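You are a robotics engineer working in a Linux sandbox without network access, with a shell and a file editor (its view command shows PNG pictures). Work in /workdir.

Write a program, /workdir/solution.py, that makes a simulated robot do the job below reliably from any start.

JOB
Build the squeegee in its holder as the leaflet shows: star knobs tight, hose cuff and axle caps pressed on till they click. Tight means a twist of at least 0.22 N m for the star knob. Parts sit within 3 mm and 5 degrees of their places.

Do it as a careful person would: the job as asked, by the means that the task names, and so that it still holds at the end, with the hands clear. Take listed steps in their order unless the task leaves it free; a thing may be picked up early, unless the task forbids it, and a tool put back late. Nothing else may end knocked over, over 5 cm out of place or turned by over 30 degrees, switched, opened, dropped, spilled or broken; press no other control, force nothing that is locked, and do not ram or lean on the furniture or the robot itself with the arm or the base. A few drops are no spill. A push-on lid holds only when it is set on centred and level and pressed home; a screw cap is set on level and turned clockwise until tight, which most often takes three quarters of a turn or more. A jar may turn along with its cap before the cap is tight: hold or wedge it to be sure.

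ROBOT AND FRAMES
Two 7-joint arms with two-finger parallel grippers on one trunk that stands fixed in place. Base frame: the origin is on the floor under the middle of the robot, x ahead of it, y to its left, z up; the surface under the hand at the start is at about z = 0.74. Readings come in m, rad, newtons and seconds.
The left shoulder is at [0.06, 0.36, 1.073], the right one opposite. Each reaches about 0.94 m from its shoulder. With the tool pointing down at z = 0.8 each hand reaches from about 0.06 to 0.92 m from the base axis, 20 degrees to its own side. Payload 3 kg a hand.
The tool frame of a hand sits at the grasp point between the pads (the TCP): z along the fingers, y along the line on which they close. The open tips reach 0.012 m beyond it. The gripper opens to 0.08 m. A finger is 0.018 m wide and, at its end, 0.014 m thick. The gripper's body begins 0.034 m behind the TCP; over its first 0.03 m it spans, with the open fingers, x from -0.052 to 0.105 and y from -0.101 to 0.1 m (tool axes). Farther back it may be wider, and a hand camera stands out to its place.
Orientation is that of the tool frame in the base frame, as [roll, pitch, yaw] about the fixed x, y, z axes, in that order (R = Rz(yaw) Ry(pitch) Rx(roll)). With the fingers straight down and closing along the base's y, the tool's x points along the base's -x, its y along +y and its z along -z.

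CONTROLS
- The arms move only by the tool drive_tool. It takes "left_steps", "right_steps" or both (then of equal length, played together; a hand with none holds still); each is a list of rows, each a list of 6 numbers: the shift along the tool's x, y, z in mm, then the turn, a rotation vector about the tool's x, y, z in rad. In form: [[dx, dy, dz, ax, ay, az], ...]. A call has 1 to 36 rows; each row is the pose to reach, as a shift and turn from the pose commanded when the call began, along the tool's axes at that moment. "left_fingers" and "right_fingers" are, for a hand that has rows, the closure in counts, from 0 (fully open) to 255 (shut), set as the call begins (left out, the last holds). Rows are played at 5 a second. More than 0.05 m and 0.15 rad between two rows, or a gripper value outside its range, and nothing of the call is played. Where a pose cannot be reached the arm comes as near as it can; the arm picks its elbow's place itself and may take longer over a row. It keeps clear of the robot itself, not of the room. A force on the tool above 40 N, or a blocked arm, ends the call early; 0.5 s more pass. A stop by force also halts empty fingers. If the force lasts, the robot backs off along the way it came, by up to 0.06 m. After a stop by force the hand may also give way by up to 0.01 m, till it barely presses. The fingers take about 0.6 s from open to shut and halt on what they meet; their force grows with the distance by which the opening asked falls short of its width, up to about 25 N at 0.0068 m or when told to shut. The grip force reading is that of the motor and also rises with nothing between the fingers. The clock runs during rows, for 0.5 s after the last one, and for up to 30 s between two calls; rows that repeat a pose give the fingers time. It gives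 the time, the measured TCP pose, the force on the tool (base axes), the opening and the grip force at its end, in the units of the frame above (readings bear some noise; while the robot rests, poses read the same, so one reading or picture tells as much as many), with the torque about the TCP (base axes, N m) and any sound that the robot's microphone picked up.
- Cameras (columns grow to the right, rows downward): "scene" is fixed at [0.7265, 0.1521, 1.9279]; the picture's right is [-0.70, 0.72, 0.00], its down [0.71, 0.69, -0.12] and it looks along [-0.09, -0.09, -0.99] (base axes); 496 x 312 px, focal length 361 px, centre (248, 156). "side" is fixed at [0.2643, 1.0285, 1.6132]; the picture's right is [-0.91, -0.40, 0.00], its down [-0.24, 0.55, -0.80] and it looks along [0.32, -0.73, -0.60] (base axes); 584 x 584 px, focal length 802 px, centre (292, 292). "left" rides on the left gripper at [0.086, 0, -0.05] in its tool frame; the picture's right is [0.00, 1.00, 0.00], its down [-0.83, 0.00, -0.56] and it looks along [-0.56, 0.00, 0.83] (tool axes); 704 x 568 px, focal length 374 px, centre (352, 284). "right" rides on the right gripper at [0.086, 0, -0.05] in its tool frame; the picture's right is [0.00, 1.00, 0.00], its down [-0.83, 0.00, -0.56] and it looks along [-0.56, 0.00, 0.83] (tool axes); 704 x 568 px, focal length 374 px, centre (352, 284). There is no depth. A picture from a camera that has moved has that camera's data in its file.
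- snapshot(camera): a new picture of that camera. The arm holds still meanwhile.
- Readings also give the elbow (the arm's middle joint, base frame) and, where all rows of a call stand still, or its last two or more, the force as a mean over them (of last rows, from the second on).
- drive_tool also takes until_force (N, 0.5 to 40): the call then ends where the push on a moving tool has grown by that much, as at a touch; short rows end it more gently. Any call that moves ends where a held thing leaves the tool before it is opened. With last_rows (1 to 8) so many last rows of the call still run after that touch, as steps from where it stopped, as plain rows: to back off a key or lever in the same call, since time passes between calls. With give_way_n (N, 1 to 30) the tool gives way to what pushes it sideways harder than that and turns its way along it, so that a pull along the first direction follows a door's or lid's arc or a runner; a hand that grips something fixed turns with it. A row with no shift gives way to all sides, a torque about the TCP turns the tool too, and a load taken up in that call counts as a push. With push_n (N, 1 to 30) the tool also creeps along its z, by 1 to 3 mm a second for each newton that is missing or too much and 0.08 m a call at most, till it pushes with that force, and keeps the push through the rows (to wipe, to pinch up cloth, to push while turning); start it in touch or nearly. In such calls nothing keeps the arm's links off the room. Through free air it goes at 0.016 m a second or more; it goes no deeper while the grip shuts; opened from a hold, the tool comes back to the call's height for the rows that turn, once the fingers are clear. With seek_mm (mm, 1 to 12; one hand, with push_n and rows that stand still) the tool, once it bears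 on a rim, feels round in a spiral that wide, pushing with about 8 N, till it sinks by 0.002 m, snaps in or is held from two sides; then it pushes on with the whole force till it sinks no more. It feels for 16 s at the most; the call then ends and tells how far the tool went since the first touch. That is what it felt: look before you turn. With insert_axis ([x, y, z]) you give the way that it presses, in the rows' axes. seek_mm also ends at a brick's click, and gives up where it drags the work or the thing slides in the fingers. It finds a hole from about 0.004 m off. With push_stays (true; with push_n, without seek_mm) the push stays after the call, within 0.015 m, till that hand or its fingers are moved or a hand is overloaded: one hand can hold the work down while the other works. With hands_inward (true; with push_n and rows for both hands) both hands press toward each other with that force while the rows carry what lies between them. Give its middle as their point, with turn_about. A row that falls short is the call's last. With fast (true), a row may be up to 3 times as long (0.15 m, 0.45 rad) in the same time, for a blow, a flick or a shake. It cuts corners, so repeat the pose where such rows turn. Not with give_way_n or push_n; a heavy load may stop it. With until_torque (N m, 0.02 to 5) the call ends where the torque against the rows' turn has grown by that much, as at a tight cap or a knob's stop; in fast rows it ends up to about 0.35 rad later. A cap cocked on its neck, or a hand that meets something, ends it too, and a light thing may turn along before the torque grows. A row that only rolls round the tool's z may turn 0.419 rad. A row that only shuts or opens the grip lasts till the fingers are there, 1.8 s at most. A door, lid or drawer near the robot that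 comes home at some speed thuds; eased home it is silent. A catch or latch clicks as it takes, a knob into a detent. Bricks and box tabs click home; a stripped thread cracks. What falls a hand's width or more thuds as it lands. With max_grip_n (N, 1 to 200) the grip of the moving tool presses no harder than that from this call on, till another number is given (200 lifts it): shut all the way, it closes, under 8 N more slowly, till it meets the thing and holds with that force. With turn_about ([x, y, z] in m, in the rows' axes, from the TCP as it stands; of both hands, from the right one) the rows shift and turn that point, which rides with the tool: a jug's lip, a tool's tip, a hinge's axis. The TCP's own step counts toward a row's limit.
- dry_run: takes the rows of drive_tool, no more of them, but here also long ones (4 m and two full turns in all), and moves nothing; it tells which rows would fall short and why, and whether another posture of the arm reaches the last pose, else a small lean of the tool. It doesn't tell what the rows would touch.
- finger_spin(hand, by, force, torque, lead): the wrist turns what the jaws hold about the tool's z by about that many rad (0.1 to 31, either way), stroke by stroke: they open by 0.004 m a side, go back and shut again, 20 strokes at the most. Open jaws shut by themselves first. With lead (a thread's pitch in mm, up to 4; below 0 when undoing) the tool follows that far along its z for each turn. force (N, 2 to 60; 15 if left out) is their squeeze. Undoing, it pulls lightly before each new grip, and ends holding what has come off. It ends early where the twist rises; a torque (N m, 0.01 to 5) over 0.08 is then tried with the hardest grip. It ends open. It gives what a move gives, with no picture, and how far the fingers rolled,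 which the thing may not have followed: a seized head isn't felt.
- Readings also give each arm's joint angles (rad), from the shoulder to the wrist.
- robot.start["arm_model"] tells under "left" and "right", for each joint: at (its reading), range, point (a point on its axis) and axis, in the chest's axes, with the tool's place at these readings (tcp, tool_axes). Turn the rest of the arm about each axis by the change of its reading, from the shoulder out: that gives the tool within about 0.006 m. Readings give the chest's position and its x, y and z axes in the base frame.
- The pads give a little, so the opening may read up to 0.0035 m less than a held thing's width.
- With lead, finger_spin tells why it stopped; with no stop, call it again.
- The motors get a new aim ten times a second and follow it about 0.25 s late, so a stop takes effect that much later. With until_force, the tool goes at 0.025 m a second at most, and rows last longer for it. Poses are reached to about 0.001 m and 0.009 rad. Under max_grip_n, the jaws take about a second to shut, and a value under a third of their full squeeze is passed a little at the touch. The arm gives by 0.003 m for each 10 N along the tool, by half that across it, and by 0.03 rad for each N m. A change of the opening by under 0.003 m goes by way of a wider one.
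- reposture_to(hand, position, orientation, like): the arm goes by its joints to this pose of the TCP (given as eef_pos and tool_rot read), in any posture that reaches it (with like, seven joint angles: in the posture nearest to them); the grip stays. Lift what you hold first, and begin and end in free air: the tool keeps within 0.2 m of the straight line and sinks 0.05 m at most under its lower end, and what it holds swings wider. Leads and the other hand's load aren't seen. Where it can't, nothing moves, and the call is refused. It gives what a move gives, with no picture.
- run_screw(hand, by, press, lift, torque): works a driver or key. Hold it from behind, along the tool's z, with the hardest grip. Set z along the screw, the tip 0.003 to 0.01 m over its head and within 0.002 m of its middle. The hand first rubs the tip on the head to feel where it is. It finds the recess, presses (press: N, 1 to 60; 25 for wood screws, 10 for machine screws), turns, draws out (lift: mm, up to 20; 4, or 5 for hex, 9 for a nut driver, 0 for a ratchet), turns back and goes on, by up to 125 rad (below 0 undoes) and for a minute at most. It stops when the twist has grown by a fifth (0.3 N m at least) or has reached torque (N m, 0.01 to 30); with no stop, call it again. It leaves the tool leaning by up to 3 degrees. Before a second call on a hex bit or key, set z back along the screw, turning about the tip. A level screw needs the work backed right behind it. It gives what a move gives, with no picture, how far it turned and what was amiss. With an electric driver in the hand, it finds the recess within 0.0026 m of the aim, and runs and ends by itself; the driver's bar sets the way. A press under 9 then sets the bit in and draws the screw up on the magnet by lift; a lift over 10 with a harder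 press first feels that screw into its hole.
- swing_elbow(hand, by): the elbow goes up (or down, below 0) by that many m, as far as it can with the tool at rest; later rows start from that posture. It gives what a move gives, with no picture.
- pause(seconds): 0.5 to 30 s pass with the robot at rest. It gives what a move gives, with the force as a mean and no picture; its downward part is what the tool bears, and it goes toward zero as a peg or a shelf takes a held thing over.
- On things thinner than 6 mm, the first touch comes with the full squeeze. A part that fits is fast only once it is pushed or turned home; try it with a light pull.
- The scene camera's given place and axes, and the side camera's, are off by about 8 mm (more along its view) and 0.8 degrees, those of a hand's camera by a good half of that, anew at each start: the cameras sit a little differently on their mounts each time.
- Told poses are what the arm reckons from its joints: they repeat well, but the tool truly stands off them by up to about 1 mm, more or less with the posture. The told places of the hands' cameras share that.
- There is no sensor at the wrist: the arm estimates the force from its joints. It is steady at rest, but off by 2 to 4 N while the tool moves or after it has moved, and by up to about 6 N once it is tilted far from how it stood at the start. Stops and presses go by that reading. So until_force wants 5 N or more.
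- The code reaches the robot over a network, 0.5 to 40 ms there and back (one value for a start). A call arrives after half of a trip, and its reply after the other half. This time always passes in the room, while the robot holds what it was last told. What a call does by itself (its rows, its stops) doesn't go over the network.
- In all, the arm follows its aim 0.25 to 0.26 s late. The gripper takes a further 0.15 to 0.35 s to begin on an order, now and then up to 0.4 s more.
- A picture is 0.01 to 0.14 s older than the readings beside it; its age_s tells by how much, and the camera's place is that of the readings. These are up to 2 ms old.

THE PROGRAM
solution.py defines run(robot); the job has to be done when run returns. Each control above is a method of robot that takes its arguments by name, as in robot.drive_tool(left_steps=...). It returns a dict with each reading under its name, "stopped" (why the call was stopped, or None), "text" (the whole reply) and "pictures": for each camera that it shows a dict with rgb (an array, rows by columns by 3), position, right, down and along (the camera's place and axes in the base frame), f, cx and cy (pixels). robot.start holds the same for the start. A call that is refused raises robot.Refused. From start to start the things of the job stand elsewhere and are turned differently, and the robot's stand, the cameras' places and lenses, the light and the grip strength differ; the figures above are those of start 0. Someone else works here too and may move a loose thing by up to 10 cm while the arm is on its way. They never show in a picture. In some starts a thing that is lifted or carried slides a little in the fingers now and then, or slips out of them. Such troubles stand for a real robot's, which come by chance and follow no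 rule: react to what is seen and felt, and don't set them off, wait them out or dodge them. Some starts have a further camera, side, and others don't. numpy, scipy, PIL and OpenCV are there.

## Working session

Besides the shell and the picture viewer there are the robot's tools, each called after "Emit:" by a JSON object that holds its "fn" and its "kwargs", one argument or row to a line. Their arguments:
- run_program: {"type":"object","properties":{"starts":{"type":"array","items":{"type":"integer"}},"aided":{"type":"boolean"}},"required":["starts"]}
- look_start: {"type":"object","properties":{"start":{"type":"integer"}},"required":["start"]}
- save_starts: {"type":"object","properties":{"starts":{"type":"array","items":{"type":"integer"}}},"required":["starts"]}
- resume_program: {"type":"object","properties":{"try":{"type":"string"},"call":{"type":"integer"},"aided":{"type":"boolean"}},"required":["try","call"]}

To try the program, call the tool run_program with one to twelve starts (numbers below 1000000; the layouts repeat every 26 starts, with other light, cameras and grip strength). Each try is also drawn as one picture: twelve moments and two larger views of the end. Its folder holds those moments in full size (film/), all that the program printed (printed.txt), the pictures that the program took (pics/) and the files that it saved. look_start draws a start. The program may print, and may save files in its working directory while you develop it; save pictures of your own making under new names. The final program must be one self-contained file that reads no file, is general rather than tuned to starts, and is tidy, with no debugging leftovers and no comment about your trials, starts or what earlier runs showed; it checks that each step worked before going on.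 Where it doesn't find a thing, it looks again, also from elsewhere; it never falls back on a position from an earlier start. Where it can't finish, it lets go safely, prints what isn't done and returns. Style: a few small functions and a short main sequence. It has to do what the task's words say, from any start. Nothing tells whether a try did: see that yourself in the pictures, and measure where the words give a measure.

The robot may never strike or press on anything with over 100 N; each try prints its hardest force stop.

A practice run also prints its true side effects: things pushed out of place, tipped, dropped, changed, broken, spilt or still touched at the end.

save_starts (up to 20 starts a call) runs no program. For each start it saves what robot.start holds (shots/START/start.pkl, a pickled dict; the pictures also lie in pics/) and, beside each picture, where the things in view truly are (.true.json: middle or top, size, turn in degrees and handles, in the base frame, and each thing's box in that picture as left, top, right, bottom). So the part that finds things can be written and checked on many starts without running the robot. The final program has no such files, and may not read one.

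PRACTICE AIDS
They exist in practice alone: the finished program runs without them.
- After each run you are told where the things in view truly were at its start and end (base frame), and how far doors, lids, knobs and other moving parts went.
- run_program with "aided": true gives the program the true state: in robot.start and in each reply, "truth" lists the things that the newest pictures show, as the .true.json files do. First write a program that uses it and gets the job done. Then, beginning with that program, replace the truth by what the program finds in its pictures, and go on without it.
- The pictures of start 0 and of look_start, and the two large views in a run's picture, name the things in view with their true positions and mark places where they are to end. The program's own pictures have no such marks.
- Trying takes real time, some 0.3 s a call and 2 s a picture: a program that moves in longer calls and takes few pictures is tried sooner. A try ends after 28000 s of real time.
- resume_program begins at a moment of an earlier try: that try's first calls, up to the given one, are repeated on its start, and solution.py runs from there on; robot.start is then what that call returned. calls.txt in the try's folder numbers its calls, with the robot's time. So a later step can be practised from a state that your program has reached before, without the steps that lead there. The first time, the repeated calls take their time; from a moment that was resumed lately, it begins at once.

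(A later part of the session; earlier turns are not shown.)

Emit:
{"fn": "run_program", "kwargs": {
  "starts": [4,13,24,0,3,8,14,25,5,10,15,21]
}}

```text
start 4: the program ran to its end; ended at 1309 s after 542 calls; force stops 0; side effects: none; picture: runs/025_start4/film.png
truly, at the start (base frame, m): notched rubber strip middle [0.7, 0.014, 0.764], turned -90.0 degrees; plain rubber strip middle [0.641, 0.001, 0.764], turned -87.0 degrees; clamp cover middle [0.783, -0.016, 0.744], turned -91.0 degrees; thick washer middle [0.659, 0.331, 0.744], turned 154.0 degrees; thick washer middle [0.692, 0.42, 0.744], turned -151.0 degrees; thick washer middle [0.7, -0.19, 0.744], turned -86.0 degrees; thick washer middle [0.643, -0.333, 0.744], turned 77.0 degrees; flanged bush middle [0.734, 0.277, 0.75], turned -100.0 degrees; bumper wheel middle [0.817, 0.239, 0.748], turned -30.0 degrees; flanged bush middle [0.724, -0.395, 0.75], turned 42.0 degrees; bumper wheel middle [0.723, -0.3, 0.748], turned -126.0 degrees; neck seal middle [0.838, 0.426, 0.744], turned 76.0 degrees; debris grid middle [0.675, -0.408, 0.749], turned 165.0 degrees; star knob middle [0.678, 0.258, 0.753], turned 13.0 degrees; star knob middle [0.842, 0.324, 0.753], turned 118.0 degrees; star knob middle [0.811, -0.385, 0.753], turned -4.0 degrees
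truly, at the end (base frame, m): notched rubber strip middle [0.89, 0.0, 0.776], turned -90.0 degrees; plain rubber strip middle [0.846, 0.0, 0.776], turned -90.0 degrees; clamp cover middle [0.867, 0.0, 0.805], turned -90.0 degrees; thick washer middle [0.858, 0.059, 0.814], turned 144.0 degrees; thick washer middle [0.869, 0.135, 0.814], turned -175.0 degrees; thick washer middle [0.858, -0.061, 0.814], turned -82.0 degrees; thick washer middle [0.871, -0.136, 0.814], turned 123.0 degrees; flanged bush middle [0.734, 0.277, 0.75], turned -100.0 degrees; bumper wheel middle [0.817, 0.239, 0.748], turned -30.0 degrees; flanged bush middle [0.724, -0.395, 0.75], turned 42.0 degrees; bumper wheel middle [0.723, -0.3, 0.748], turned -126.0 degrees; neck seal middle [0.838, 0.426, 0.744], turned 76.0 degrees; debris grid middle [0.675, -0.408, 0.749], turned 165.0 degrees; star knob middle [0.858, 0.06, 0.831], turned -95.0 degrees; star knob middle [0.87, 0.135, 0.831], turned 69.0 degrees; star knob middle [0.871, -0.135, 0.831], turned -107.0 degrees
The squeegee is built.
real s 2986 cpu 72

start 13: the program ran to its end; ended at 1320 s after 551 calls; force stops 0; side effects: none; picture: runs/025_start13/film.png
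truly, at the start (base frame, m): notched rubber strip middle [0.707, 0.0, 0.764], turned -90.0 degrees; plain rubber strip middle [0.662, 0.0, 0.764], turned -90.0 degrees; clamp cover middle [0.788, 0.011, 0.744], turned -94.0 degrees; thick washer middle [0.847, 0.213, 0.744], turned 169.0 degrees; thick washer middle [0.727, 0.393, 0.744], turned -31.0 degrees; thick washer middle [0.866, -0.272, 0.744], turned -151.0 degrees; thick washer middle [0.827, -0.414, 0.744], turned 71.0 degrees; flanged bush middle [0.827, 0.449, 0.75], turned -114.0 degrees; bumper wheel middle [0.735, 0.265, 0.748], turned 138.0 degrees; flanged bush middle [0.696, -0.413, 0.75], turned -80.0 degrees; bumper wheel middle [0.779, -0.312, 0.748], turned -148.0 degrees; neck seal middle [0.834, 0.361, 0.744], turned 57.0 degrees; debris grid middle [0.648, -0.255, 0.749], turned 101.0 degrees; star knob middle [0.729, 0.45, 0.753], turned -43.0 degrees; star knob middle [0.653, 0.216, 0.753], turned -104.0 degrees; star knob middle [0.766, -0.204, 0.753], turned 102.0 degrees
truly, at the end (base frame, m): notched rubber strip middle [0.889, 0.0, 0.776], turned -90.0 degrees; plain rubber strip middle [0.845, 0.001, 0.776], turned -90.0 degrees; clamp cover middle [0.867, 0.0, 0.805], turned -90.0 degrees; thick washer middle [0.858, 0.06, 0.814], turned 161.0 degrees; thick washer middle [0.87, 0.135, 0.814], turned -57.0 degrees; thick washer middle [0.858, -0.06, 0.814], turned -152.0 degrees; thick washer middle [0.871, -0.135, 0.814], turned 92.0 degrees; flanged bush middle [0.827, 0.449, 0.75], turned -114.0 degrees; bumper wheel middle [0.735, 0.265, 0.748], turned 138.0 degrees; flanged bush middle [0.696, -0.413, 0.75], turned -80.0 degrees; bumper wheel middle [0.779, -0.312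, 0.748], turned -148.0 degrees; neck seal middle [0.834, 0.361, 0.744], turned 57.0 degrees; debris grid middle [0.648, -0.255, 0.749], turned 101.0 degrees; star knob middle [0.87, 0.135, 0.831], turned 179.0 degrees; star knob middle [0.858, 0.06, 0.831], turned -152.0 degrees; star knob middle [0.858, -0.06, 0.831], turned -42.0 degrees
The squeegee is built.
real s 3045 cpu 65

start 24: the program ran to its end; ended at 1316 s after 570 calls; force stops 0; side effects: none; picture: runs/025_start24/film.png
truly, at the start (base frame, m): notched rubber strip middle [0.707, 0.15, 0.764], turned -90.0 degrees; plain rubber strip middle [0.662, 0.15, 0.764], turned -90.0 degrees; clamp cover middle [0.781, 0.159, 0.744], turned -91.0 degrees; thick washer middle [0.848, 0.434, 0.744], turned 48.0 degrees; thick washer middle [0.689, 0.493, 0.744], turned 114.0 degrees; thick washer middle [0.75, -0.268, 0.744], turned -10.0 degrees; thick washer middle [0.691, -0.163, 0.744], turned -100.0 degrees; flanged bush middle [0.643, 0.382, 0.75], turned 138.0 degrees; bumper wheel middle [0.92, 0.462, 0.748], turned 21.0 degrees; flanged bush middle [0.657, -0.3, 0.75], turned -23.0 degrees; bumper wheel middle [0.762, -0.16, 0.748], turned -82.0 degrees; neck seal middle [0.793, 0.431, 0.744], turned -93.0 degrees; debris grid middle [0.63, -0.157, 0.749], turned -29.0 degrees; star knob middle [0.718, 0.38, 0.753], turned -75.0 degrees; star knob middle [0.75, 0.598, 0.753], turned 168.0 degrees; star knob middle [0.71, -0.073, 0.753], turned 20.0 degrees
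truly, at the end (base frame, m): notched rubber strip middle [0.889, 0.15, 0.776], turned -90.0 degrees; plain rubber strip middle [0.846, 0.151, 0.776], turned -90.0 degrees; clamp cover middle [0.867, 0.149, 0.805], turned -90.0 degrees; thick washer middle [0.858, 0.209, 0.814], turned 38.0 degrees; thick washer middle [0.87, 0.284, 0.814], turned 100.0 degrees; thick washer middle [0.87, 0.015, 0.814], turned 26.0 degrees; thick washer middle [0.857, 0.089, 0.814], turned -78.0 degrees; flanged bush middle [0.643, 0.382, 0.75], turned 138.0 degrees; bumper wheel middle [0.92, 0.462, 0.748], turned 21.0 degrees; flanged bush middle [0.657, -0.3, 0.75], turned -23.0 degrees; bumper wheel middle [0.762, -0.16, 0.748], turned -82.0 degrees; neck seal middle [0.793, 0.431, 0.744], turned -93.0 degrees; debris grid middle [0.63, -0.157, 0.749], turned -29.0 degrees; star knob middle [0.858, 0.209, 0.831], turned -120.0 degrees; star knob middle [0.871, 0.284, 0.831], turned 143.0 degrees; star knob middle [0.858, 0.089, 0.831], turned 13.0 degrees
The squeegee is built.
real s 3007 cpu 64

start 0: the program ran to its end; ended at 1167 s after 493 calls; force stops 0; side effects: none; picture: runs/025_start0/film.png
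truly, at the start (base frame, m): notched rubber strip middle [0.657, -0.05, 0.764], turned -90.0 degrees; plain rubber strip middle [0.597, -0.077, 0.764], turned -86.0 degrees; clamp cover middle [0.72, -0.05, 0.744], turned -90.0 degrees; thick washer middle [0.884, 0.318, 0.744], turned 49.0 degrees; thick washer middle [0.691, 0.377, 0.744], turned 38.0 degrees; thick washer middle [0.739, -0.286, 0.744], turned 111.0 degrees; thick washer middle [0.674, -0.349, 0.744], turned 84.0 degrees; flanged bush middle [0.67, 0.206, 0.75], turned 164.0 degrees; bumper wheel middle [0.689, 0.285, 0.748], turned 15.0 degrees; flanged bush middle [0.69, -0.4, 0.75], turned 142.0 degrees; bumper wheel middle [0.717, -0.593, 0.748], turned -27.0 degrees; neck seal middle [0.623, 0.431, 0.744], turned 15.0 degrees; debris grid middle [0.785, -0.259, 0.749], turned 41.0 degrees; star knob middle [0.721, 0.207, 0.753], turned -178.0 degrees; star knob middle [0.889, 0.221, 0.753], turned 33.0 degrees; star knob middle [0.765, -0.351, 0.753], turned -51.0 degrees
truly, at the end (base frame, m): notched rubber strip middle [0.84, -0.05, 0.776], turned -90.0 degrees; plain rubber strip middle [0.795, -0.05, 0.776], turned -90.0 degrees; clamp cover middle [0.817, -0.05, 0.805], turned -90.0 degrees; thick washer middle [0.809, 0.01, 0.814], turned 24.0 degrees; thick washer middle [0.821, 0.085, 0.814], turned 23.0 degrees; thick washer middle [0.808, -0.11, 0.814], turned 128.0 degrees; thick washer middle [0.82, -0.185, 0.814], turned 101.0 degrees; flanged bush middle [0.67, 0.206, 0.75], turned 164.0 degrees; bumper wheel middle [0.689, 0.285, 0.748], turned 15.0 degrees; flanged bush middle [0.69, -0.4, 0.75], turned 142.0 degrees; bumper wheel middle [0.717, -0.593, 0.748],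 turned -27.0 degrees; neck seal middle [0.623, 0.431, 0.744], turned 15.0 degrees; debris grid middle [0.785, -0.259, 0.749], turned 41.0 degrees; star knob middle [0.808, 0.01, 0.831], turned 150.0 degrees; star knob middle [0.821, 0.085, 0.831], turned -46.0 degrees; star knob middle [0.808, -0.11, 0.831], turned -119.0 degrees
The squeegee is built.
real s 2740 cpu 53

start 3: the program ran to its end; ended at 206 s after 91 calls; force stops 3, the hardest at 49 N; side effects: none; picture: runs/025_start3/film.png
truly, at the start (base frame, m): notched rubber strip middle [0.657, 0.1, 0.764], turned -90.0 degrees; plain rubber strip middle [0.612, 0.1, 0.764], turned -90.0 degrees; clamp cover middle [0.736, 0.115, 0.744], turned -90.0 degrees; thick washer middle [0.565, 0.209, 0.744], turned 2.0 degrees; thick washer middle [0.728, 0.344, 0.744], turned 105.0 degrees; thick washer middle [0.616, -0.223, 0.744], turned -87.0 degrees; thick washer middle [0.565, 0.023, 0.744], turned 123.0 degrees; flanged bush middle [0.639, 0.404, 0.75], turned -17.0 degrees; bumper wheel middle [0.636, 0.475, 0.748], turned 63.0 degrees; flanged bush middle [0.917, -0.152, 0.75], turned -53.0 degrees; bumper wheel middle [0.738, -0.157, 0.748], turned 79.0 degrees; neck seal middle [0.755, 0.494, 0.744], turned 173.0 degrees; debris grid middle [0.675, -0.272, 0.749], turned 45.0 degrees; star knob middle [0.834, 0.427, 0.753], turned 42.0 degrees; star knob middle [0.618, 0.342, 0.753], turned 58.0 degrees; star knob middle [0.658, -0.141, 0.753], turned 110.0 degrees
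truly, at the end (base frame, m): notched rubber strip middle [0.657, 0.1, 0.764], turned -90.0 degrees; plain rubber strip middle [0.612, 0.1, 0.764], turned -90.0 degrees; clamp cover middle [0.736, 0.115, 0.744], turned -90.0 degrees; thick washer middle [0.565, 0.209, 0.744], turned 2.0 degrees; thick washer middle [0.728, 0.344, 0.744], turned 105.0 degrees; thick washer middle [0.616, -0.223, 0.744], turned -87.0 degrees; thick washer middle [0.565, 0.023, 0.744], turned 123.0 degrees; flanged bush middle [0.639, 0.404, 0.75], turned -17.0 degrees; bumper wheel middle [0.636, 0.475, 0.748], turned 63.0 degrees; flanged bush middle [0.917, -0.152, 0.75], turned -53.0 degrees; bumper wheel middle [0.746, -0.231, 0.748], turned 81.0 degrees; neck seal middle [0.755, 0.494, 0.744], turned 173.0 degrees; debris grid middle [0.675, -0.272, 0.749], turned 45.0 degrees; star knob middle [0.834, 0.427, 0.753], turned 42.0 degrees; star knob middle [0.618, 0.342, 0.753], turned 58.0 degrees; star knob middle [0.658, -0.141, 0.753], turned 110.0 degrees
Not done: plain rubber strip, notched rubber strip, clamp co
real s 364 cpu 51

start 8: the program ran to its end; ended at 420 s after 191 calls; force stops 0; side effects: none; picture: runs/025_start8/film.png
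truly, at the start (base frame, m): notched rubber strip middle [0.657, -0.05, 0.764], turned -90.0 degrees; plain rubber strip middle [0.603, -0.059, 0.764], turned -93.0 degrees; clamp cover middle [0.72, -0.05, 0.744], turned -90.0 degrees; thick washer middle [0.832, 0.163, 0.744], turned 10.0 degrees; thick washer middle [0.755, 0.199, 0.744], turned -72.0 degrees; thick washer middle [0.591, -0.362, 0.744], turned 88.0 degrees; thick washer middle [0.827, -0.523, 0.744], turned 89.0 degrees; flanged bush middle [0.595, 0.199, 0.75], turned -64.0 degrees; bumper wheel middle [0.847, 0.341, 0.748], turned 179.0 degrees; flanged bush middle [0.913, -0.354, 0.75], turned 101.0 degrees; bumper wheel middle [0.661, -0.295, 0.748], turned 57.0 degrees; neck seal middle [0.911, 0.141, 0.744], turned -5.0 degrees; debris grid middle [0.735, -0.273, 0.749], turned -172.0 degrees; star knob middle [0.74, 0.256, 0.753], turned -106.0 degrees; star knob middle [0.663, 0.196, 0.753], turned -9.0 degrees; star knob middle [0.835, -0.46, 0.753], turned 138.0 degrees
truly, at the end (base frame, m): notched rubber strip middle [0.84, -0.049, 0.777], turned -90.0 degrees; plain rubber strip middle [0.795, -0.05, 0.777], turned -90.0 degrees; clamp cover middle [0.817, -0.05, 0.805], turned -90.0 degrees; thick washer middle [0.832, 0.163, 0.744], turned 10.0 degrees; thick washer middle [0.755, 0.199, 0.744], turned -72.0 degrees; thick washer middle [0.591, -0.362, 0.744], turned 88.0 degrees; thick washer middle [0.827, -0.523, 0.744], turned 89.0 degrees; flanged bush middle [0.595, 0.199, 0.75], turned -64.0 degrees; bumper wheel middle [0.847, 0.341, 0.748], turned 179.0 degrees; flanged bush middle [0.913, -0.354, 0.75], turned 101.0 degrees; bumper wheel middle [0.661, -0.295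, 0.748], turned 57.0 degrees; neck seal middle [0.686, 0.339, 0.744], turned 9.0 degrees; debris grid middle [0.686, -0.559, 0.749], turned -178.0 degrees; star knob middle [0.74, 0.256, 0.753], turned -106.0 degrees; star knob middle [0.663, 0.196, 0.753], turned -9.0 degrees; star knob middle [0.835, -0.46, 0.753], turned 138.0 degrees
The squeegee is built.
real s 663 cpu 62

start 14: the program ran to its end; ended at 265 s after 112 calls; force stops 0; side effects: none; picture: runs/025_start14/film.png
truly, at the start (base frame, m): notched rubber strip middle [0.655, 0.064, 0.764], turned -90.0 degrees; plain rubber strip middle [0.595, 0.055, 0.764], turned -87.0 degrees; clamp cover middle [0.731, 0.041, 0.744], turned -91.0 degrees; thick washer middle [0.881, 0.316, 0.744], turned 23.0 degrees; thick washer middle [0.765, 0.272, 0.744], turned 125.0 degrees; thick washer middle [0.719, -0.42, 0.744], turned -83.0 degrees; thick washer middle [0.674, -0.353, 0.744], turned -149.0 degrees; flanged bush middle [0.815, 0.312, 0.75], turned 137.0 degrees; bumper wheel middle [0.67, 0.318, 0.748], turned -5.0 degrees; flanged bush middle [0.728, -0.303, 0.75], turned 145.0 degrees; bumper wheel middle [0.875, -0.281, 0.748], turned -70.0 degrees; neck seal middle [0.76, 0.567, 0.744], turned -2.0 degrees; debris grid middle [0.603, -0.355, 0.749], turned -62.0 degrees; star knob middle [0.749, 0.354, 0.753], turned -168.0 degrees; star knob middle [0.731, 0.422, 0.753], turned 86.0 degrees; star knob middle [0.788, -0.283, 0.753], turned 47.0 degrees
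truly, at the end (base frame, m): notched rubber strip middle [0.839, 0.05, 0.777], turned -90.0 degrees; plain rubber strip middle [0.795, 0.05, 0.777], turned -90.0 degrees; clamp cover middle [0.817, 0.05, 0.805], turned -90.0 degrees; thick washer middle [0.881, 0.316, 0.744], turned 23.0 degrees; thick washer middle [0.765, 0.272, 0.744], turned 125.0 degrees; thick washer middle [0.719, -0.42, 0.744], turned -83.0 degrees; thick washer middle [0.674, -0.353, 0.744], turned -149.0 degrees; flanged bush middle [0.815, 0.312, 0.75], turned 137.0 degrees; bumper wheel middle [0.67, 0.318, 0.748], turned -5.0 degrees; flanged bush middle [0.728, -0.303, 0.75], turned 145.0 degrees; bumper wheel middle [0.875, -0.281, 0.748], turned -70.0 degrees; neck seal middle [0.76, 0.567, 0.744], turned -2.0 degrees; debris grid middle [0.603, -0.355, 0.749], turned -62.0 degrees; star knob middle [0.749, 0.354, 0.753], turned -168.0 degrees; star knob middle [0.731, 0.422, 0.753], turned 86.0 degrees; star knob middle [0.788, -0.283, 0.753], turned 47.0 degrees
The squeegee is built.
real s 448 cpu 45

start 25: the program ran to its end; ended at 287 s after 129 calls; force stops 0; side effects: wj sq plain on the floor; picture: runs/025_start25/film.png
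truly, at the start (base frame, m): notched rubber strip middle [0.657, 0.0, 0.764], turned -90.0 degrees; plain rubber strip middle [0.59, 0.021, 0.764], turned -90.0 degrees; clamp cover middle [0.72, 0.0, 0.744], turned -90.0 degrees; thick washer middle [0.857, 0.245, 0.744], turned 33.0 degrees; thick washer middle [0.62, 0.241, 0.744], turned -126.0 degrees; thick washer middle [0.633, -0.457, 0.744], turned -81.0 degrees; thick washer middle [0.809, -0.221, 0.744], turned 62.0 degrees; flanged bush middle [0.804, 0.434, 0.75], turned -172.0 degrees; bumper wheel middle [0.654, 0.336, 0.748], turned 139.0 degrees; flanged bush middle [0.844, -0.379, 0.75], turned -23.0 degrees; bumper wheel middle [0.868, -0.295, 0.748], turned -115.0 degrees; neck seal middle [0.864, 0.335, 0.744], turned -93.0 degrees; debris grid middle [0.724, -0.411, 0.749], turned -132.0 degrees; star knob middle [0.707, 0.213, 0.753], turned 144.0 degrees; star knob middle [0.77, 0.232, 0.753], turned 79.0 degrees; star knob middle [0.861, -0.085, 0.753], turned 147.0 degrees
truly, at the end (base frame, m): notched rubber strip middle [0.64, -0.011, 0.759], turned -123.0 degrees; plain rubber strip middle [0.853, 0.224, 0.016], turned -63.0 degrees; clamp cover middle [0.72, 0.0, 0.744], turned -90.0 degrees; thick washer middle [0.857, 0.245, 0.744], turned 33.0 degrees; thick washer middle [0.62, 0.241, 0.744], turned -126.0 degrees; thick washer middle [0.633, -0.457, 0.744], turned -81.0 degrees; thick washer middle [0.809, -0.221, 0.744], turned 62.0 degrees; flanged bush middle [0.804, 0.434, 0.75], turned -172.0 degrees; bumper wheel middle [0.654, 0.336, 0.748], turned 139.0 degrees; flanged bush middle [0.844, -0.379, 0.75], turned -23.0 degrees; bumper wheel middle [0.868, -0.295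, 0.748], turned -115.0 degrees; neck seal middle [0.864, 0.335, 0.744], turned -93.0 degrees; debris grid middle [0.724, -0.411, 0.749], turned -132.0 degrees; star knob middle [0.684, 0.42, 0.753], turned 159.0 degrees; star knob middle [0.684, 0.51, 0.753], turned 88.0 degrees; star knob middle [0.861, -0.085, 0.753], turned 147.0 degrees
Not done: plain rubber strip, notched rubber strip, clamp co
real s 509 cpu 53

start 5: the program ran to its end; ended at 485 s after 259 calls; force stops 0; side effects: wj sq plain on the floor; wj sq washer2 on the floor; wj sq cap0 on the floor; picture: runs/025_start5/film.png
truly, at the start (base frame, m): notched rubber strip middle [0.65, 0.165, 0.764], turned -90.0 degrees; plain rubber strip middle [0.592, 0.146, 0.764], turned -88.0 degrees; clamp cover middle [0.732, 0.158, 0.744], turned -93.0 degrees; thick washer middle [0.846, 0.58, 0.744], turned 55.0 degrees; thick washer middle [0.717, 0.373, 0.744], turned -4.0 degrees; thick washer middle [0.575, -0.34, 0.744], turned 97.0 degrees; thick washer middle [0.589, -0.27, 0.744], turned -34.0 degrees; flanged bush middle [0.757, 0.523, 0.75], turned 117.0 degrees; bumper wheel middle [0.739, 0.455, 0.748], turned 33.0 degrees; flanged bush middle [0.689, -0.299, 0.75], turned -168.0 degrees; bumper wheel middle [0.691, -0.215, 0.748], turned 121.0 degrees; neck seal middle [0.632, 0.469, 0.744], turned -77.0 degrees; debris grid middle [0.714, -0.065, 0.749], turned -179.0 degrees; star knob middle [0.9, 0.538, 0.753], turned 90.0 degrees; star knob middle [0.664, 0.573, 0.753], turned 1.0 degrees; star knob middle [0.653, -0.089, 0.753], turned 147.0 degrees
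truly, at the end (base frame, m): notched rubber strip middle [0.6, 0.174, 0.756], turned -67.0 degrees; plain rubber strip middle [0.615, 0.057, 0.016], turned -85.0 degrees; clamp cover middle [0.732, 0.158, 0.744], turned -93.0 degrees; thick washer middle [0.846, 0.58, 0.744], turned 55.0 degrees; thick washer middle [0.717, 0.373, 0.744], turned -4.0 degrees; thick washer middle [-0.009, -0.36, 0.004], turned 30.0 degrees; thick washer middle [0.589, -0.27, 0.744], turned -34.0 degrees; flanged bush middle [0.728, 0.521, 0.75], turned 78.0 degrees; bumper wheel middle [0.739, 0.455, 0.748], turned 33.0 degrees; flanged bush middle [0.673, -0.303, 0.75], turned -168.0 degrees; bumper wheel middle [0.642, -0.216, 0.748], turned 117.0 degrees; neck seal middle [0.632, 0.469, 0.744], turned -77.0 degrees; debris grid middle [0.737, -0.063, 0.751], turned -78.0 degrees; star knob middle [0.899, 0.538, 0.754], turned 96.0 degrees; star knob middle [0.723, 0.593, 0.753], turned -147.0 degrees; star knob middle [0.696, -0.068, 0.753], turned 85.0 degrees
Not done: plain rubber strip, notched rubber strip, clamp co
real s 703 cpu 66

start 10: the program ran to its end; ended at 478 s after 259 calls; force stops 0; side effects: wj sq plain on the floor; picture: runs/025_start10/film.png
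truly, at the start (base frame, m): notched rubber strip middle [0.657, 0.05, 0.764], turned -90.0 degrees; plain rubber strip middle [0.588, 0.049, 0.764], turned -98.0 degrees; clamp cover middle [0.734, 0.048, 0.744], turned -91.0 degrees; thick washer middle [0.717, 0.559, 0.744], turned 165.0 degrees; thick washer middle [0.615, 0.42, 0.744], turned -21.0 degrees; thick washer middle [0.842, -0.274, 0.744], turned -118.0 degrees; thick washer middle [0.611, -0.399, 0.744], turned -4.0 degrees; flanged bush middle [0.708, 0.361, 0.75], turned -9.0 degrees; bumper wheel middle [0.703, 0.293, 0.748], turned -84.0 degrees; flanged bush middle [0.635, -0.165, 0.75], turned -85.0 degrees; bumper wheel middle [0.703, -0.199, 0.748], turned -91.0 degrees; neck seal middle [0.679, 0.465, 0.744], turned -163.0 degrees; debris grid middle [0.7, -0.364, 0.749], turned -105.0 degrees; star knob middle [0.878, 0.335, 0.753], turned 156.0 degrees; star knob middle [0.599, 0.286, 0.753], turned 18.0 degrees; star knob middle [0.616, -0.258, 0.753], turned 150.0 degrees
truly, at the end (base frame, m): notched rubber strip middle [0.604, 0.057, 0.756], turned -91.0 degrees; plain rubber strip middle [-0.107, 0.301, 0.016], turned -120.0 degrees; clamp cover middle [0.734, 0.048, 0.744], turned -91.0 degrees; thick washer middle [0.717, 0.559, 0.744], turned 165.0 degrees; thick washer middle [0.615, 0.42, 0.744], turned -21.0 degrees; thick washer middle [0.842, -0.274, 0.744], turned -118.0 degrees; thick washer middle [0.611, -0.399, 0.744], turned -4.0 degrees; flanged bush middle [0.678, 0.357, 0.75], turned -9.0 degrees; bumper wheel middle [0.703, 0.293, 0.748], turned -84.0 degrees; flanged bush middle [0.635, -0.163, 0.75], turned -74.0 degrees; bumper wheel middle [0.654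, -0.198, 0.748], turned -91.0 degrees; neck seal middle [0.679, 0.465, 0.744], turned -163.0 degrees; debris grid middle [0.681, -0.365, 0.749], turned -105.0 degrees; star knob middle [0.876, 0.334, 0.754], turned 140.0 degrees; star knob middle [0.66, 0.281, 0.753], turned 155.0 degrees; star knob middle [0.675, -0.243, 0.753], turned 56.0 degrees
Not done: plain rubber strip, notched rubber strip, clamp co
real s 680 cpu 63

start 15: the program ran to its end; ended at 488 s after 258 calls; force stops 2, the hardest at 40 N; side effects: wj sq plain on the floor; wj sq washer1 on the floor; wj sq bush1 on the floor; picture: runs/025_start15/film.png
truly, at the start (base frame, m): notched rubber strip middle [0.657, -0.05, 0.764], turned -90.0 degrees; plain rubber strip middle [0.612, -0.05, 0.764], turned -90.0 degrees; clamp cover middle [0.737, -0.03, 0.744], turned -91.0 degrees; thick washer middle [0.617, 0.212, 0.744], turned 110.0 degrees; thick washer middle [0.592, 0.406, 0.744], turned 104.0 degrees; thick washer middle [0.729, -0.313, 0.744], turned 173.0 degrees; thick washer middle [0.734, -0.269, 0.744], turned -113.0 degrees; flanged bush middle [0.672, 0.299, 0.75], turned 53.0 degrees; bumper wheel middle [0.691, 0.22, 0.748], turned -66.0 degrees; flanged bush middle [0.566, -0.159, 0.75], turned 15.0 degrees; bumper wheel middle [0.92, -0.305, 0.748], turned -96.0 degrees; neck seal middle [0.724, 0.387, 0.744], turned 31.0 degrees; debris grid middle [0.614, -0.549, 0.749], turned 79.0 degrees; star knob middle [0.832, 0.247, 0.753], turned 30.0 degrees; star knob middle [0.861, 0.328, 0.753], turned -110.0 degrees; star knob middle [0.668, -0.385, 0.753], turned 106.0 degrees
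truly, at the end (base frame, m): notched rubber strip middle [0.626, -0.057, 0.756], turned -105.0 degrees; plain rubber strip middle [0.349, -0.397, 0.016], turned 114.0 degrees; clamp cover middle [0.737, -0.03, 0.744], turned -91.0 degrees; thick washer middle [0.617, 0.212, 0.744], turned 110.0 degrees; thick washer middle [0.465, 0.388, 0.012], turned 98.0 degrees; thick washer middle [0.729, -0.313, 0.744], turned 173.0 degrees; thick washer middle [0.734, -0.269, 0.744], turned -113.0 degrees; flanged bush middle [0.653, 0.301, 0.75], turned 53.0 degrees; bumper wheel middle [0.691, 0.22, 0.748], turned -66.0 degrees; flanged bush middle [-0.194, -0.248, 0.01], turned 70.0 degrees; bumper wheel middle [0.921, -0.305, 0.748], turned -96.0 degrees; neck seal middle [0.724, 0.387, 0.744], turned 31.0 degrees; debris grid middle [0.596, -0.537, 0.749], turned 78.0 degrees; star knob middle [0.831, 0.247, 0.754], turned 48.0 degrees; star knob middle [0.859, 0.328, 0.754], turned -102.0 degrees; star knob middle [0.668, -0.385, 0.753], turned 106.0 degrees
Not done: plain rubber strip, notched rubber strip, clamp co
real s 712 cpu 72

start 21: the program ran to its end; ended at 467 s after 263 calls; force stops 0; side effects: none; picture: runs/025_start21/film.png
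truly, at the start (base frame, m): notched rubber strip middle [0.657, 0.05, 0.764], turned -90.0 degrees; plain rubber strip middle [0.589, -0.053, 0.764], turned -89.0 degrees; clamp cover middle [0.726, 0.062, 0.744], turned -90.0 degrees; thick washer middle [0.694, 0.515, 0.744], turned -166.0 degrees; thick washer middle [0.901, 0.343, 0.744], turned 134.0 degrees; thick washer middle [0.598, -0.407, 0.744], turned 57.0 degrees; thick washer middle [0.651, -0.201, 0.744], turned -93.0 degrees; flanged bush middle [0.667, 0.427, 0.75], turned 31.0 degrees; bumper wheel middle [0.696, 0.317, 0.748], turned -6.0 degrees; flanged bush middle [0.774, -0.425, 0.75], turned -2.0 degrees; bumper wheel middle [0.748, -0.201, 0.748], turned -71.0 degrees; neck seal middle [0.744, 0.46, 0.744], turned 97.0 degrees; debris grid middle [0.698, -0.384, 0.749], turned -124.0 degrees; star knob middle [0.675, 0.577, 0.753], turned -19.0 degrees; star knob middle [0.776, 0.344, 0.753], turned -100.0 degrees; star knob middle [0.726, -0.305, 0.753], turned 2.0 degrees
truly, at the end (base frame, m): notched rubber strip middle [0.658, 0.048, 0.764], turned -89.0 degrees; plain rubber strip middle [0.626, -0.059, 0.757], turned -86.0 degrees; clamp cover middle [0.726, 0.062, 0.744], turned -90.0 degrees; thick washer middle [0.694, 0.515, 0.744], turned -166.0 degrees; thick washer middle [0.901, 0.343, 0.744], turned 134.0 degrees; thick washer middle [0.597, -0.407, 0.744], turned 57.0 degrees; thick washer middle [0.667, -0.201, 0.744], turned -86.0 degrees; flanged bush middle [0.663, 0.441, 0.75], turned 26.0 degrees; bumper wheel middle [0.696, 0.317, 0.748], turned -6.0 degrees; flanged bush middle [0.773, -0.425, 0.75], turned -3.0 degrees; bumper wheel middle [0.747, -0.202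, 0.748], turned -71.0 degrees; neck seal middle [0.744, 0.46, 0.744], turned 97.0 degrees; debris grid middle [0.697, -0.384, 0.749], turned -124.0 degrees; star knob middle [0.675, 0.577, 0.753], turned -18.0 degrees; star knob middle [0.776, 0.343, 0.753], turned -100.0 degrees; star knob middle [0.725, -0.305, 0.753], turned 2.0 degrees
Not done: plain rubber strip, notched rubber strip, clamp co
real s 656 cpu 69
```

```bash
cd /workdir; python3 tools/sb.py runs/025_* | cut -c1-220
```

```text
0 n=20Traceback (most recent call last):
  File "/workdir/tools/sb.py", line 14, in <module>
    r=r.split('Setback: ')[1].rstrip('.')
      ~~~~~~~~~~~~~~~~~~~~^^^
IndexError: list index out of range
```

```bash
cd /workdir && for s in 4 0; do echo == $s; grep -n "screw_down\|STEP\|HELD star\|ONBODY.*star\|fit_knob\|PLAN star" runs/025_start$s/trace.txt | awk '/STEP 7/{f=1} f' | grep -v "fast" | cut -c1-260 | awk '{a[NR]=$0} END{for(i=1;i<=NR;i++){ if (a[i] !~ /screw_down/ || a[i+1] !~ /screw_down/ || a[i+2] !~ /screw_down/ || a[i+3] !~ /screw_down/ || a[i-1] !~ /screw_down/) print a[i]; else n++}}' | head -48; done
```

```text
== 4
192:[369 c186 v44 688] STEP 7 star knob
194:[369 c186 v44 688] PLAN star knob  [0.8428 0.3251] 0.52 left lean 0.40 put 0.1 0 1.26
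199:[378 c191 v45 700] PLAN star knob  [0.842 0.325] 0.52 left lean 0.40 put 0.1 0 1.26
206:[389 c197 v46 715] HELD star knob 0.68 [-0.3, -0.1, -0.3, -1.1, -8.8, 12.8]
210:[392 c200 v46 734] l fit_knob>feel 6  {'until_force': 6} p [0.8701, 0.1339, 0.8498] miss [-0.3, 0.0, 5.5, -0.6, -1.7, -1.1] F [-1.8, 1.3, 0.5] T [-0.04, -0.16, -0.08] w 0.0337 31.2 stopped in row 4 (left hand): the force on the tool changed by as much as w
211:[393 c201 v46 742] l fit_knob>feel 4  {'until_force': 6} p [0.8701, 0.1339, 0.8498] miss [-0.3, 0.0, 5.5, 0.3, -1.0, -0.6] F [-1.9, 1.5, 0.8] T [0.0, -0.19, -0.06] w 0.0337 31.0 stopped in row 3 (left hand): the force on the tool changed by as much as was 
212:[396 c202 v46 766] l fit_knob>screw_down 13 w>0.0000 {'until_torque': 0.4} p [0.8704, 0.1361, 0.8493] miss [0.5, 0.9, 0.8, -6.5, 10.4, 3.9] F [-7.1, -0.7, 1.1] T [0.18, -0.05, 0.16] w 0.0337 30.6 
272:[569 c262 v46 1444] l fit_knob>screw_down 13 w>0.0000 {'until_torque': 0.4} p [0.8701, 0.1356, 0.839] miss [0.2, 0.4, -3.3, 5.5, 4.7, 6.4] F [-1.6, 0.1, -0.5] T [0.06, -0.21, 0.1] w 0.0337 31.1 stopped in row 13 (left hand): the torque grew by the amount a
274:[574 c264 v46 1454] l fit_knob>screw_down 13 w>0.0000 {'until_torque': 0.4} p [0.87, 0.1346, 0.8419] miss [0.1, -0.6, -0.4, -1.5, -1.8, 832.2] F [-1.0, 0.8, -0.7] T [0.15, -0.19, -0.23] w 0.0337 30.7 stopped in row 7 (left hand): the torque grew by the amo
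276:[578 c266 v46 1461] l fit_knob>screw_down 13 w>0.0000 {'until_torque': 0.4} p [0.8704, 0.1346, 0.8433] miss [0.5, -0.6, 1.0, -3.1, -0.0, 1207.4] F [-2.8, 0.8, 0.8] T [0.19, -0.25, 0.03] w 0.0335 30.5 stopped in row 5 (left hand): the torque grew by the amo
279:[582 c269 v47 1466] ONBODY is_seated star knob 0.69 [-0.2, -0.6, 0.5, 10.7, 1.4, -54.7]
280:[582 c269 v47 1466] STEP 8 star knob
282:[582 c269 v47 1466] PLAN star knob  [0.6778 0.2581] 0.91 left lean 0.70 put 0.1 0 1.26
286:[587 c273 v48 1472] PLAN star knob  [0.6775 0.2579] 0.91 left lean 0.70 put 0.1 0 1.26
293:[598 c279 v49 1480] HELD star knob 0.62 [-0.2, 0.3, 0.2, 1.6, -5.6, -5.3]
297:[601 c282 v49 1491] l fit_knob>feel 6  {'until_force': 6} p [0.8557, 0.0579, 0.8498] miss [0.2, 0.3, 5.0, -0.9, 1.9, -1.1] F [-0.1, 0.6, -0.3] T [0.12, -0.3, -0.02] w 0.0337 31.2 stopped in row 6 (left hand): the force on the tool changed by as much as was
298:[603 c283 v49 1494] l fit_knob>feel 4  {'until_force': 6} p [0.8557, 0.0579, 0.8498] miss [0.2, 0.3, 5.0, -0.9, 1.9, -3.1] F [-0.3, 1.2, 0.0] T [0.1, -0.26, -0.04] w 0.0337 31.4 stopped in row 3 (left hand): the force on the tool changed by as much as was 
299:[606 c284 v49 1507] l fit_knob>screw_down 13 w>0.0000 {'until_torque': 0.4} p [0.8555, 0.0613, 0.8492] miss [-0.5, 0.4, 0.6, -3.3, -6.2, 2.3] F [-2.2, 1.7, -1.7] T [0.09, -0.25, 0.07] w 0.0337 30.3 
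359:[783 c344 v49 1948] l fit_knob>screw_down 13 w>0.0000 {'until_torque': 0.4} p [0.8557, 0.0617, 0.8426] miss [-0.3, 0.8, 0.3, -2.4, -3.2, 11.5] F [-1.7, -3.5, 0.2] T [0.26, -0.13, 0.36] w 0.0335 31.2 
361:[788 c346 v49 1960] l fit_knob>screw_down 13 w>0.0000 {'until_torque': 0.4} p [0.8548, 0.0603, 0.8427] miss [-1.2, -0.6, 0.4, -4.0, -13.6, 529.3] F [-1.6, -1.0, -1.1] T [0.03, -0.26, -0.29] w 0.0335 31.3 stopped in row 10 (left hand): the torque grew by th
363:[792 c348 v49 1967] l fit_knob>screw_down 13 w>0.0000 {'until_torque': 0.4} p [0.856, 0.0586, 0.8421] miss [0.0, -2.3, -0.2, 0.8, -0.1, 1075.3] F [-3.0, 0.8, -1.3] T [0.16, -0.45, -0.37] w 0.0337 31.0 stopped in row 6 (left hand): the torque grew by the am
366:[794 c351 v50 1971] ONBODY is_seated star knob 0.76 [-0.8, -0.9, 0.8, 2.6, 7.2, -403.8]
367:[794 c351 v50 1971] STEP 9 star knob
369:[794 c351 v50 1971] PLAN star knob  [ 0.6295 -0.2813] 0.74 right lean 0.70 put 0.0 0 1.26
374:[804 c356 v51 1980] PLAN star knob  [ 0.6292 -0.2811] 0.73 right lean 0.70 put 0.0 0 1.26
382:[818 c363 v52 1991] HELD star knob 0.37 [-1.9, 0.2, 1.4, -0.3, -3.9, 14.9]
391:[832 c371 v53 2006] PLAN star knob  [ 0.6293 -0.281 ] 0.86 right lean 0.70 put 0.0 0 1.26
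395:[840 c375 v54 2013] PLAN star knob  [ 0.6294 -0.2803] 0.86 right lean 0.70 put 0.0 0 1.26
402:[852 c381 v55 2024] HELD star knob 0.56 [0.1, 0.5, -0.1, 0.9, -2.3, -16.2]
406:[856 c384 v55 2034] r fit_knob>feel 6  {'until_force': 6} p [0.8569, -0.0612, 0.849] miss [-0.2, 0.2, 4.6, -1.5, 1.4, 1.4] F [-0.5, 0.0, 0.1] T [0.06, -0.12, 0.02] w 0.0337 31.3 stopped in row 6 (right hand): the force on the tool changed by as much as was
407:[858 c385 v55 2038] r fit_knob>feel 4  {'until_force': 6} p [0.8569, -0.0612, 0.849] miss [-0.2, 0.2, 4.6, 0.4, 0.3, 1.1] F [-0.6, 0.1, -0.4] T [0.13, -0.2, -0.02] w 0.0337 31.3 stopped in row 4 (right hand): the force on the tool changed by as much as was
408:[861 c386 v55 2047] r fit_knob>screw_down 13 w>0.0000 {'until_torque': 0.4} p [0.8571, -0.0594, 0.8488] miss [-0.6, 0.4, 1.0, -0.1, -3.8, -0.4] F [-3.0, -1.3, 3.4] T [0.18, -0.28, 0.11] w 0.0337 30.4 
470:[1058 c448 v55 2490] r fit_knob>screw_down 13 w>0.0000 {'until_torque': 0.4} p [0.8576, -0.0603, 0.8431] miss [-0.1, -0.5, 1.6, -0.5, -2.0, 864.6] F [-1.3, -3.6, -0.3] T [0.34, -0.24, 0.16] w 0.0337 30.9 stopped in row 7 (right hand): the torque grew by th
472:[1063 c450 v55 2499] r fit_knob>screw_down 13 w>0.0000 {'until_torque': 0.4} p [0.8562, -0.0611, 0.8415] miss [-1.5, -1.3, 0.0, 1.9, -2.5, 955.6] F [-2.9, 0.8, -0.5] T [0.2, -0.24, -0.3] w 0.0337 31.2 stopped in row 6 (right hand): the torque grew by the a
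474:[1067 c452 v55 2506] r fit_knob>screw_down 13 w>0.0000 {'until_torque': 0.4} p [0.8565, -0.0614, 0.8415] miss [-1.2, -1.6, 0.0, 2.4, -0.1, 1224.6] F [-0.4, -1.1, -1.2] T [0.41, -0.19, 0.08] w 0.0337 31.6 stopped in row 5 (right hand): the torque grew by th
477:[1069 c455 v56 2511] ONBODY is_seated star knob 0.65 [-0.4, -0.4, 0.7, 5.6, 6.3, 221.1]
478:[1069 c455 v56 2511] STEP 10 star knob
480:[1069 c455 v56 2511] PLAN star knob  [ 0.8115 -0.3853] 0.43 right lean 0.40 put 0.0 0 1.26
484:[1075 c459 v57 2516] PLAN star knob  [ 0.8102 -0.3854] 0.43 right lean 0.40 put 0.0 0 1.26
491:[1085 c465 v58 2524] HELD star knob 0.56 [-0.1, 0.3, -0.6, -0.3, -10.7, 0.1]
495:[1090 c468 v58 2531] r fit_knob>feel 6  {'until_force': 6} p [0.8697, -0.1362, 0.8481] miss [-0.1, -0.7, 4.1, 1.2, -2.8, -0.5] F [-0.2, -1.2, -0.6] T [0.07, -0.12, 0.23] w 0.0337 31.3 stopped in row 6 (right hand): the force on the tool changed by as much 
496:[1091 c469 v58 2534] r fit_knob>feel 4  {'until_force': 6} p [0.8697, -0.1362, 0.8481] miss [-0.1, -0.7, 4.1, 1.2, -2.8, -0.5] F [0.2, -1.3, -1.1] T [0.06, -0.18, 0.21] w 0.0337 31.3 stopped in row 4 (right hand): the force on the tool changed by as much a
497:[1094 c470 v58 2543] r fit_knob>screw_down 13 w>0.0000 {'until_torque': 0.4} p [0.8697, -0.1349, 0.848] miss [-0.4, 1.3, 1.1, 0.9, -0.7, 1.1] F [-2.3, 3.0, 2.3] T [0.02, -0.19, 0.17] w 0.0337 30.9 
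561:[1295 c534 v58 2964] r fit_knob>screw_down 13 w>0.0000 {'until_torque': 0.4} p [0.8695, -0.1357, 0.8413] miss [-0.6, 0.5, 0.7, -2.5, 2.6, 981.5] F [-3.4, -0.4, -0.8] T [-0.22, -0.25, -0.04] w 0.0338 31.3 stopped in row 6 (right hand): the torque grew by th
563:[1299 c536 v58 2972] r fit_knob>screw_down 13 w>0.0000 {'until_torque': 0.4} p [0.8698, -0.1356, 0.8404] miss [-0.3, 0.6, -0.2, 3.6, -2.7, 1000.3] F [3.2, 1.2, -0.8] T [-0.09, -0.05, -0.08] w 0.0337 29.8 stopped in row 6 (right hand): the torque grew by th
565:[1303 c538 v58 2980] r fit_knob>screw_down 13 w>0.0000 {'until_torque': 0.4} p [0.8694, -0.1362, 0.8401] miss [-0.7, 0.0, -0.5, 2.0, -2.2, 1243.5] F [-0.6, -0.6, -1.2] T [0.02, -0.1, -0.25] w 0.0338 30.9 stopped in row 5 (right hand): the torque grew by th
568:[1305 c541 v59 2984] ONBODY is_seated star knob 0.61 [0.3, -0.7, 0.3, 2.3, -4.2, 634.0]
== 0
174:[322 c165 v40 561] STEP 7 star knob
176:[322 c165 v40 561] PLAN star knob  [0.8884 0.2213] 0.75 left lean 0.30 put 0.1 0 1.26
181:[331 c170 v41 573] PLAN star knob  [0.8884 0.2213] 0.75 left lean 0.30 put 0.1 0 1.26
189:[344 c177 v42 587] HELD star knob 0.64 [-0.5, -0.1, -0.1, 1.8, -8.6, 0.9]
193:[348 c180 v42 609] l fit_knob>feel 6  {'until_force': 6} p [0.8189, 0.0837, 0.8483] miss [0.1, -0.3, 6.3, 3.6, 2.4, 5.2] F [0.1, 0.5, 1.5] T [-0.09, 0.18, 0.08] w 0.034 24.9 stopped in row 5 (left hand): the force on the tool changed by as much as was aske
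194:[349 c181 v42 618] l fit_knob>feel 5  {'until_force': 6} p [0.8186, 0.0839, 0.8483] miss [-0.2, -0.1, 6.3, -1.8, -3.6, -4.2] F [0.0, 1.5, 2.3] T [-0.09, 0.15, -0.09] w 0.034 25.0 stopped in row 4 (left hand): the force on the tool changed by as much as was
195:[352 c182 v42 638] l fit_knob>screw_down 13 w>0.0000 {'until_torque': 0.4} p [0.8195, 0.0852, 0.8477] miss [1.0, 0.7, 0.6, 4.6, 2.7, 0.2] F [1.1, 0.2, 3.7] T [0.22, -0.08, -0.03] w 0.034 24.7 
255:[527 c242 v42 1333] l fit_knob>screw_down 13 w>0.0000 {'until_torque': 0.4} p [0.8197, 0.0848, 0.8416] miss [1.2, 0.3, 0.8, 2.7, 0.4, 7.2] F [1.0, -3.0, -0.6] T [0.3, -0.24, 0.07] w 0.034 25.1 
257:[532 c244 v42 1342] l fit_knob>screw_down 13 w>0.0000 {'until_torque': 0.4} p [0.8202, 0.0845, 0.8418] miss [1.7, 0.0, 1.0, 4.8, 3.1, 856.8] F [1.1, 0.2, 1.5] T [-0.05, 0.2, -0.15] w 0.0337 24.8 stopped in row 7 (left hand): the torque grew by the amount a
259:[536 c246 v42 1350] l fit_knob>screw_down 13 w>0.0000 {'until_torque': 0.4} p [0.8183, 0.0837, 0.8412] miss [-0.2, -0.8, 0.4, -4.0, 0.3, 1195.4] F [-2.8, -0.6, 1.7] T [-0.01, -0.1, -0.13] w 0.0337 25.0 stopped in row 5 (left hand): the torque grew by the a
262:[540 c249 v43 1353] ONBODY is_seated star knob 0.62 [0.5, 0.1, 1.2, 2.9, -5.4, 455.3]
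263:[540 c249 v43 1353] STEP 8 star knob
265:[540 c249 v43 1353] PLAN star knob  [0.719  0.2057] 0.43 left lean 0.30 put 0.1 0 1.26
269:[545 c253 v44 1359] PLAN star knob  [0.7204 0.2066] 0.43 left lean 0.30 put 0.1 0 1.26
276:[556 c259 v45 1366] HELD star knob 0.51 [-0.3, -0.5, 0.3, -1.2, -7.4, 10.9]
280:[560 c262 v45 1375] l fit_knob>feel 6  {'until_force': 6} p [0.8068, 0.0094, 0.8481] miss [0.3, -0.3, 5.3, -1.0, -5.2, 2.3] F [1.2, -2.0, 2.0] T [0.24, 0.29, 0.02] w 0.0337 25.2 stopped in row 6 (left hand): the force on the tool changed by as much as was 
281:[561 c263 v45 1379] l fit_knob>feel 4  {'until_force': 6} p [0.8068, 0.0094, 0.8481] miss [0.3, -0.3, 5.3, -1.0, -5.2, 2.3] F [1.5, -1.3, 2.6] T [0.09, 0.32, 0.05] w 0.0337 24.5 stopped in row 4 (left hand): the force on the tool changed by as much as was 
282:[564 c264 v45 1388] l fit_knob>screw_down 13 w>0.0000 {'until_torque': 0.4} p [0.8071, 0.0104, 0.8479] miss [0.7, -0.3, 1.0, -0.7, -0.7, -2.4] F [0.5, 0.2, 3.2] T [0.06, -0.04, 0.02] w 0.0337 24.9 
340:[737 c322 v45 1812] l fit_knob>screw_down 13 w>0.0000 {'until_torque': 0.4} p [0.8072, 0.0099, 0.8398] miss [0.8, -0.8, -0.8, 0.1, -4.1, -3.5] F [2.1, -0.2, 0.2] T [0.09, 0.14, -0.08] w 0.0337 24.2 
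342:[743 c324 v45 1826] l fit_knob>screw_down 13 w>0.0000 {'until_torque': 0.4} p [0.8071, 0.0099, 0.8396] miss [0.7, -0.8, -1.0, 1.7, -4.1, 10.9] F [-0.6, 0.2, 0.5] T [0.08, -0.03, 0.2] w 0.0337 24.9 
344:[747 c326 v45 1834] l fit_knob>screw_down 13 w>0.0000 {'until_torque': 0.4} p [0.8073, 0.0089, 0.8395] miss [0.9, -1.8, -1.1, 5.1, -1.8, 1186.2] F [-1.5, 0.3, 1.4] T [0.19, 0.19, -0.3] w 0.0337 24.4 stopped in row 5 (left hand): the torque grew by the amou
347:[750 c329 v46 1838] ONBODY is_seated star knob 0.54 [0.4, -0.6, 0.9, 1.5, -7.1, 103.0]
348:[750 c329 v46 1838] STEP 9 star knob
350:[750 c329 v46 1838] PLAN star knob  [ 0.7639 -0.3506] 0.1 right lean 0.10 put 0.0 0 1.26
355:[759 c334 v47 1846] PLAN star knob  [ 0.7643 -0.351 ] 0.1 right lean 0.10 put 0.0 0 1.26
362:[770 c340 v48 1855] HELD star knob 0.69 [-0.2, -0.5, -0.2, 0.6, -9.2, -3.4]
366:[774 c343 v48 1862] r fit_knob>feel 6  {'until_force': 6} p [0.8069, -0.1105, 0.8473] miss [0.1, 0.0, 5.1, 2.5, -2.3, 0.2] F [-0.1, -1.2, 1.1] T [-0.03, -0.07, 0.19] w 0.0337 24.9 stopped in row 5 (right hand): the force on the tool changed by as much as w
367:[775 c344 v48 1866] r fit_knob>feel 4  {'until_force': 6} p [0.8067, -0.1106, 0.8473] miss [-0.1, -0.1, 5.1, 7.2, -3.9, 1.6] F [-0.6, -0.8, 0.9] T [-0.06, -0.03, 0.27] w 0.0337 25.0 stopped in row 4 (right hand): the force on the tool changed by as much as
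368:[778 c345 v48 1874] r fit_knob>screw_down 13 w>0.0000 {'until_torque': 0.4} p [0.8071, -0.1091, 0.8472] miss [0.9, 0.7, 1.1, 1.8, -2.4, -0.0] F [3.3, 2.5, 3.2] T [-0.23, -0.05, 0.14] w 0.0337 24.9 
428:[949 c405 v48 2280] r fit_knob>screw_down 13 w>0.0000 {'until_torque': 0.4} p [0.8074, -0.1103, 0.8396] miss [1.2, -0.5, -0.2, -3.8, 4.9, 354.0] F [3.8, 2.1, 0.4] T [-0.49, 0.06, 0.09] w 0.0337 25.5 stopped in row 11 (right hand): the torque grew by the am
430:[953 c407 v48 2288] r fit_knob>screw_down 13 w>0.0000 {'until_torque': 0.4} p [0.8069, -0.1102, 0.8393] miss [0.7, -0.4, -0.5, -1.8, 1.0, 860.4] F [-0.4, -1.6, 2.5] T [0.17, 0.05, -0.11] w 0.034 25.1 stopped in row 7 (right hand): the torque grew by the am
432:[958 c409 v48 2296] r fit_knob>screw_down 13 w>0.0000 {'until_torque': 0.4} p [0.8065, -0.1108, 0.8395] miss [0.3, -1.0, -0.3, 1.3, -2.7, 1178.8] F [1.3, -0.1, 1.2] T [-0.27, 0.17, -0.01] w 0.034 25.2 stopped in row 6 (right hand): the torque grew by the a
435:[960 c412 v49 2300] ONBODY is_seated star knob 0.8 [0.0, 0.2, 0.3, 1.1, 0.0, 442.0]
436:[960 c412 v49 2300] STEP 10 star knob
438:[960 c412 v49 2300] PLAN star knob  [ 0.6608 -0.4747] 0.11 right lean 0.10 put 0.0 0 1.26
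442:[966 c416 v50 2306] PLAN star knob  [ 0.6614 -0.4733] 0.11 right lean 0.10 put 0.0 0 1.26
448:[976 c421 v51 2314] HELD star knob 0.74 [-0.2, -0.3, -0.2, 0.1, -8.1, 10.0]
451:[978 c423 v51 2321] r fit_knob>feel 6  {'until_force': 6} p [0.8198, -0.1855, 0.8471] miss [0.1, -0.3, 4.8, -1.8, 0.7, 0.8] F [1.5, -0.4, 2.0] T [0.04, 0.03, 0.18] w 0.0337 25.4 stopped in row 5 (right hand): the force on the tool changed by as much as was
452:[979 c424 v51 2323] r fit_knob>feel 4  {'until_force': 6} p [0.8199, -0.1855, 0.8471] miss [0.2, -0.3, 4.8, -1.8, 0.7, 0.8] F [1.2, -0.2, 2.1] T [0.05, 0.07, 0.18] w 0.0337 25.3 stopped in row 3 (right hand): the force on the tool changed by as much as was
453:[982 c425 v51 2332] r fit_knob>screw_down 13 w>0.0000 {'until_torque': 0.4} p [0.8199, -0.185, 0.8469] miss [0.5, 0.8, 1.0, -0.7, -2.9, -3.1] F [0.5, 0.5, 4.0] T [-0.03, -0.02, 0.16] w 0.0337 24.8 
513:[1154 c485 v51 2718] r fit_knob>screw_down 13 w>0.0000 {'until_torque': 0.4} p [0.82, -0.1855, 0.8389] miss [0.6, 0.3, -0.7, 1.7, -5.0, 4.2] F [2.5, 3.4, 1.1] T [-0.1, -0.11, 0.29] w 0.034 24.8 
515:[1158 c487 v51 2726] r fit_knob>screw_down 13 w>0.0000 {'until_torque': 0.4} p [0.8198, -0.1853, 0.8385] miss [0.4, 0.5, -1.1, 2.4, -6.4, 1027.2] F [-0.1, 0.0, 2.1] T [-0.1, 0.12, -0.04] w 0.034 25.2 stopped in row 6 (right hand): the torque grew by the am
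517:[1162 c489 v51 2734] r fit_knob>screw_down 13 w>0.0000 {'until_torque': 0.4} p [0.82, -0.1855, 0.8403] miss [0.6, 0.3, 0.7, 0.5, 0.9, 1177.6] F [1.8, 2.7, 1.9] T [-0.53, 0.06, -0.08] w 0.034 25.1 stopped in row 6 (right hand): the torque grew by the amount
520:[1164 c492 v52 2738] ONBODY is_seated star knob 0.71 [-0.4, 0.3, -0.1, -6.0, 3.2, -507.9]
```

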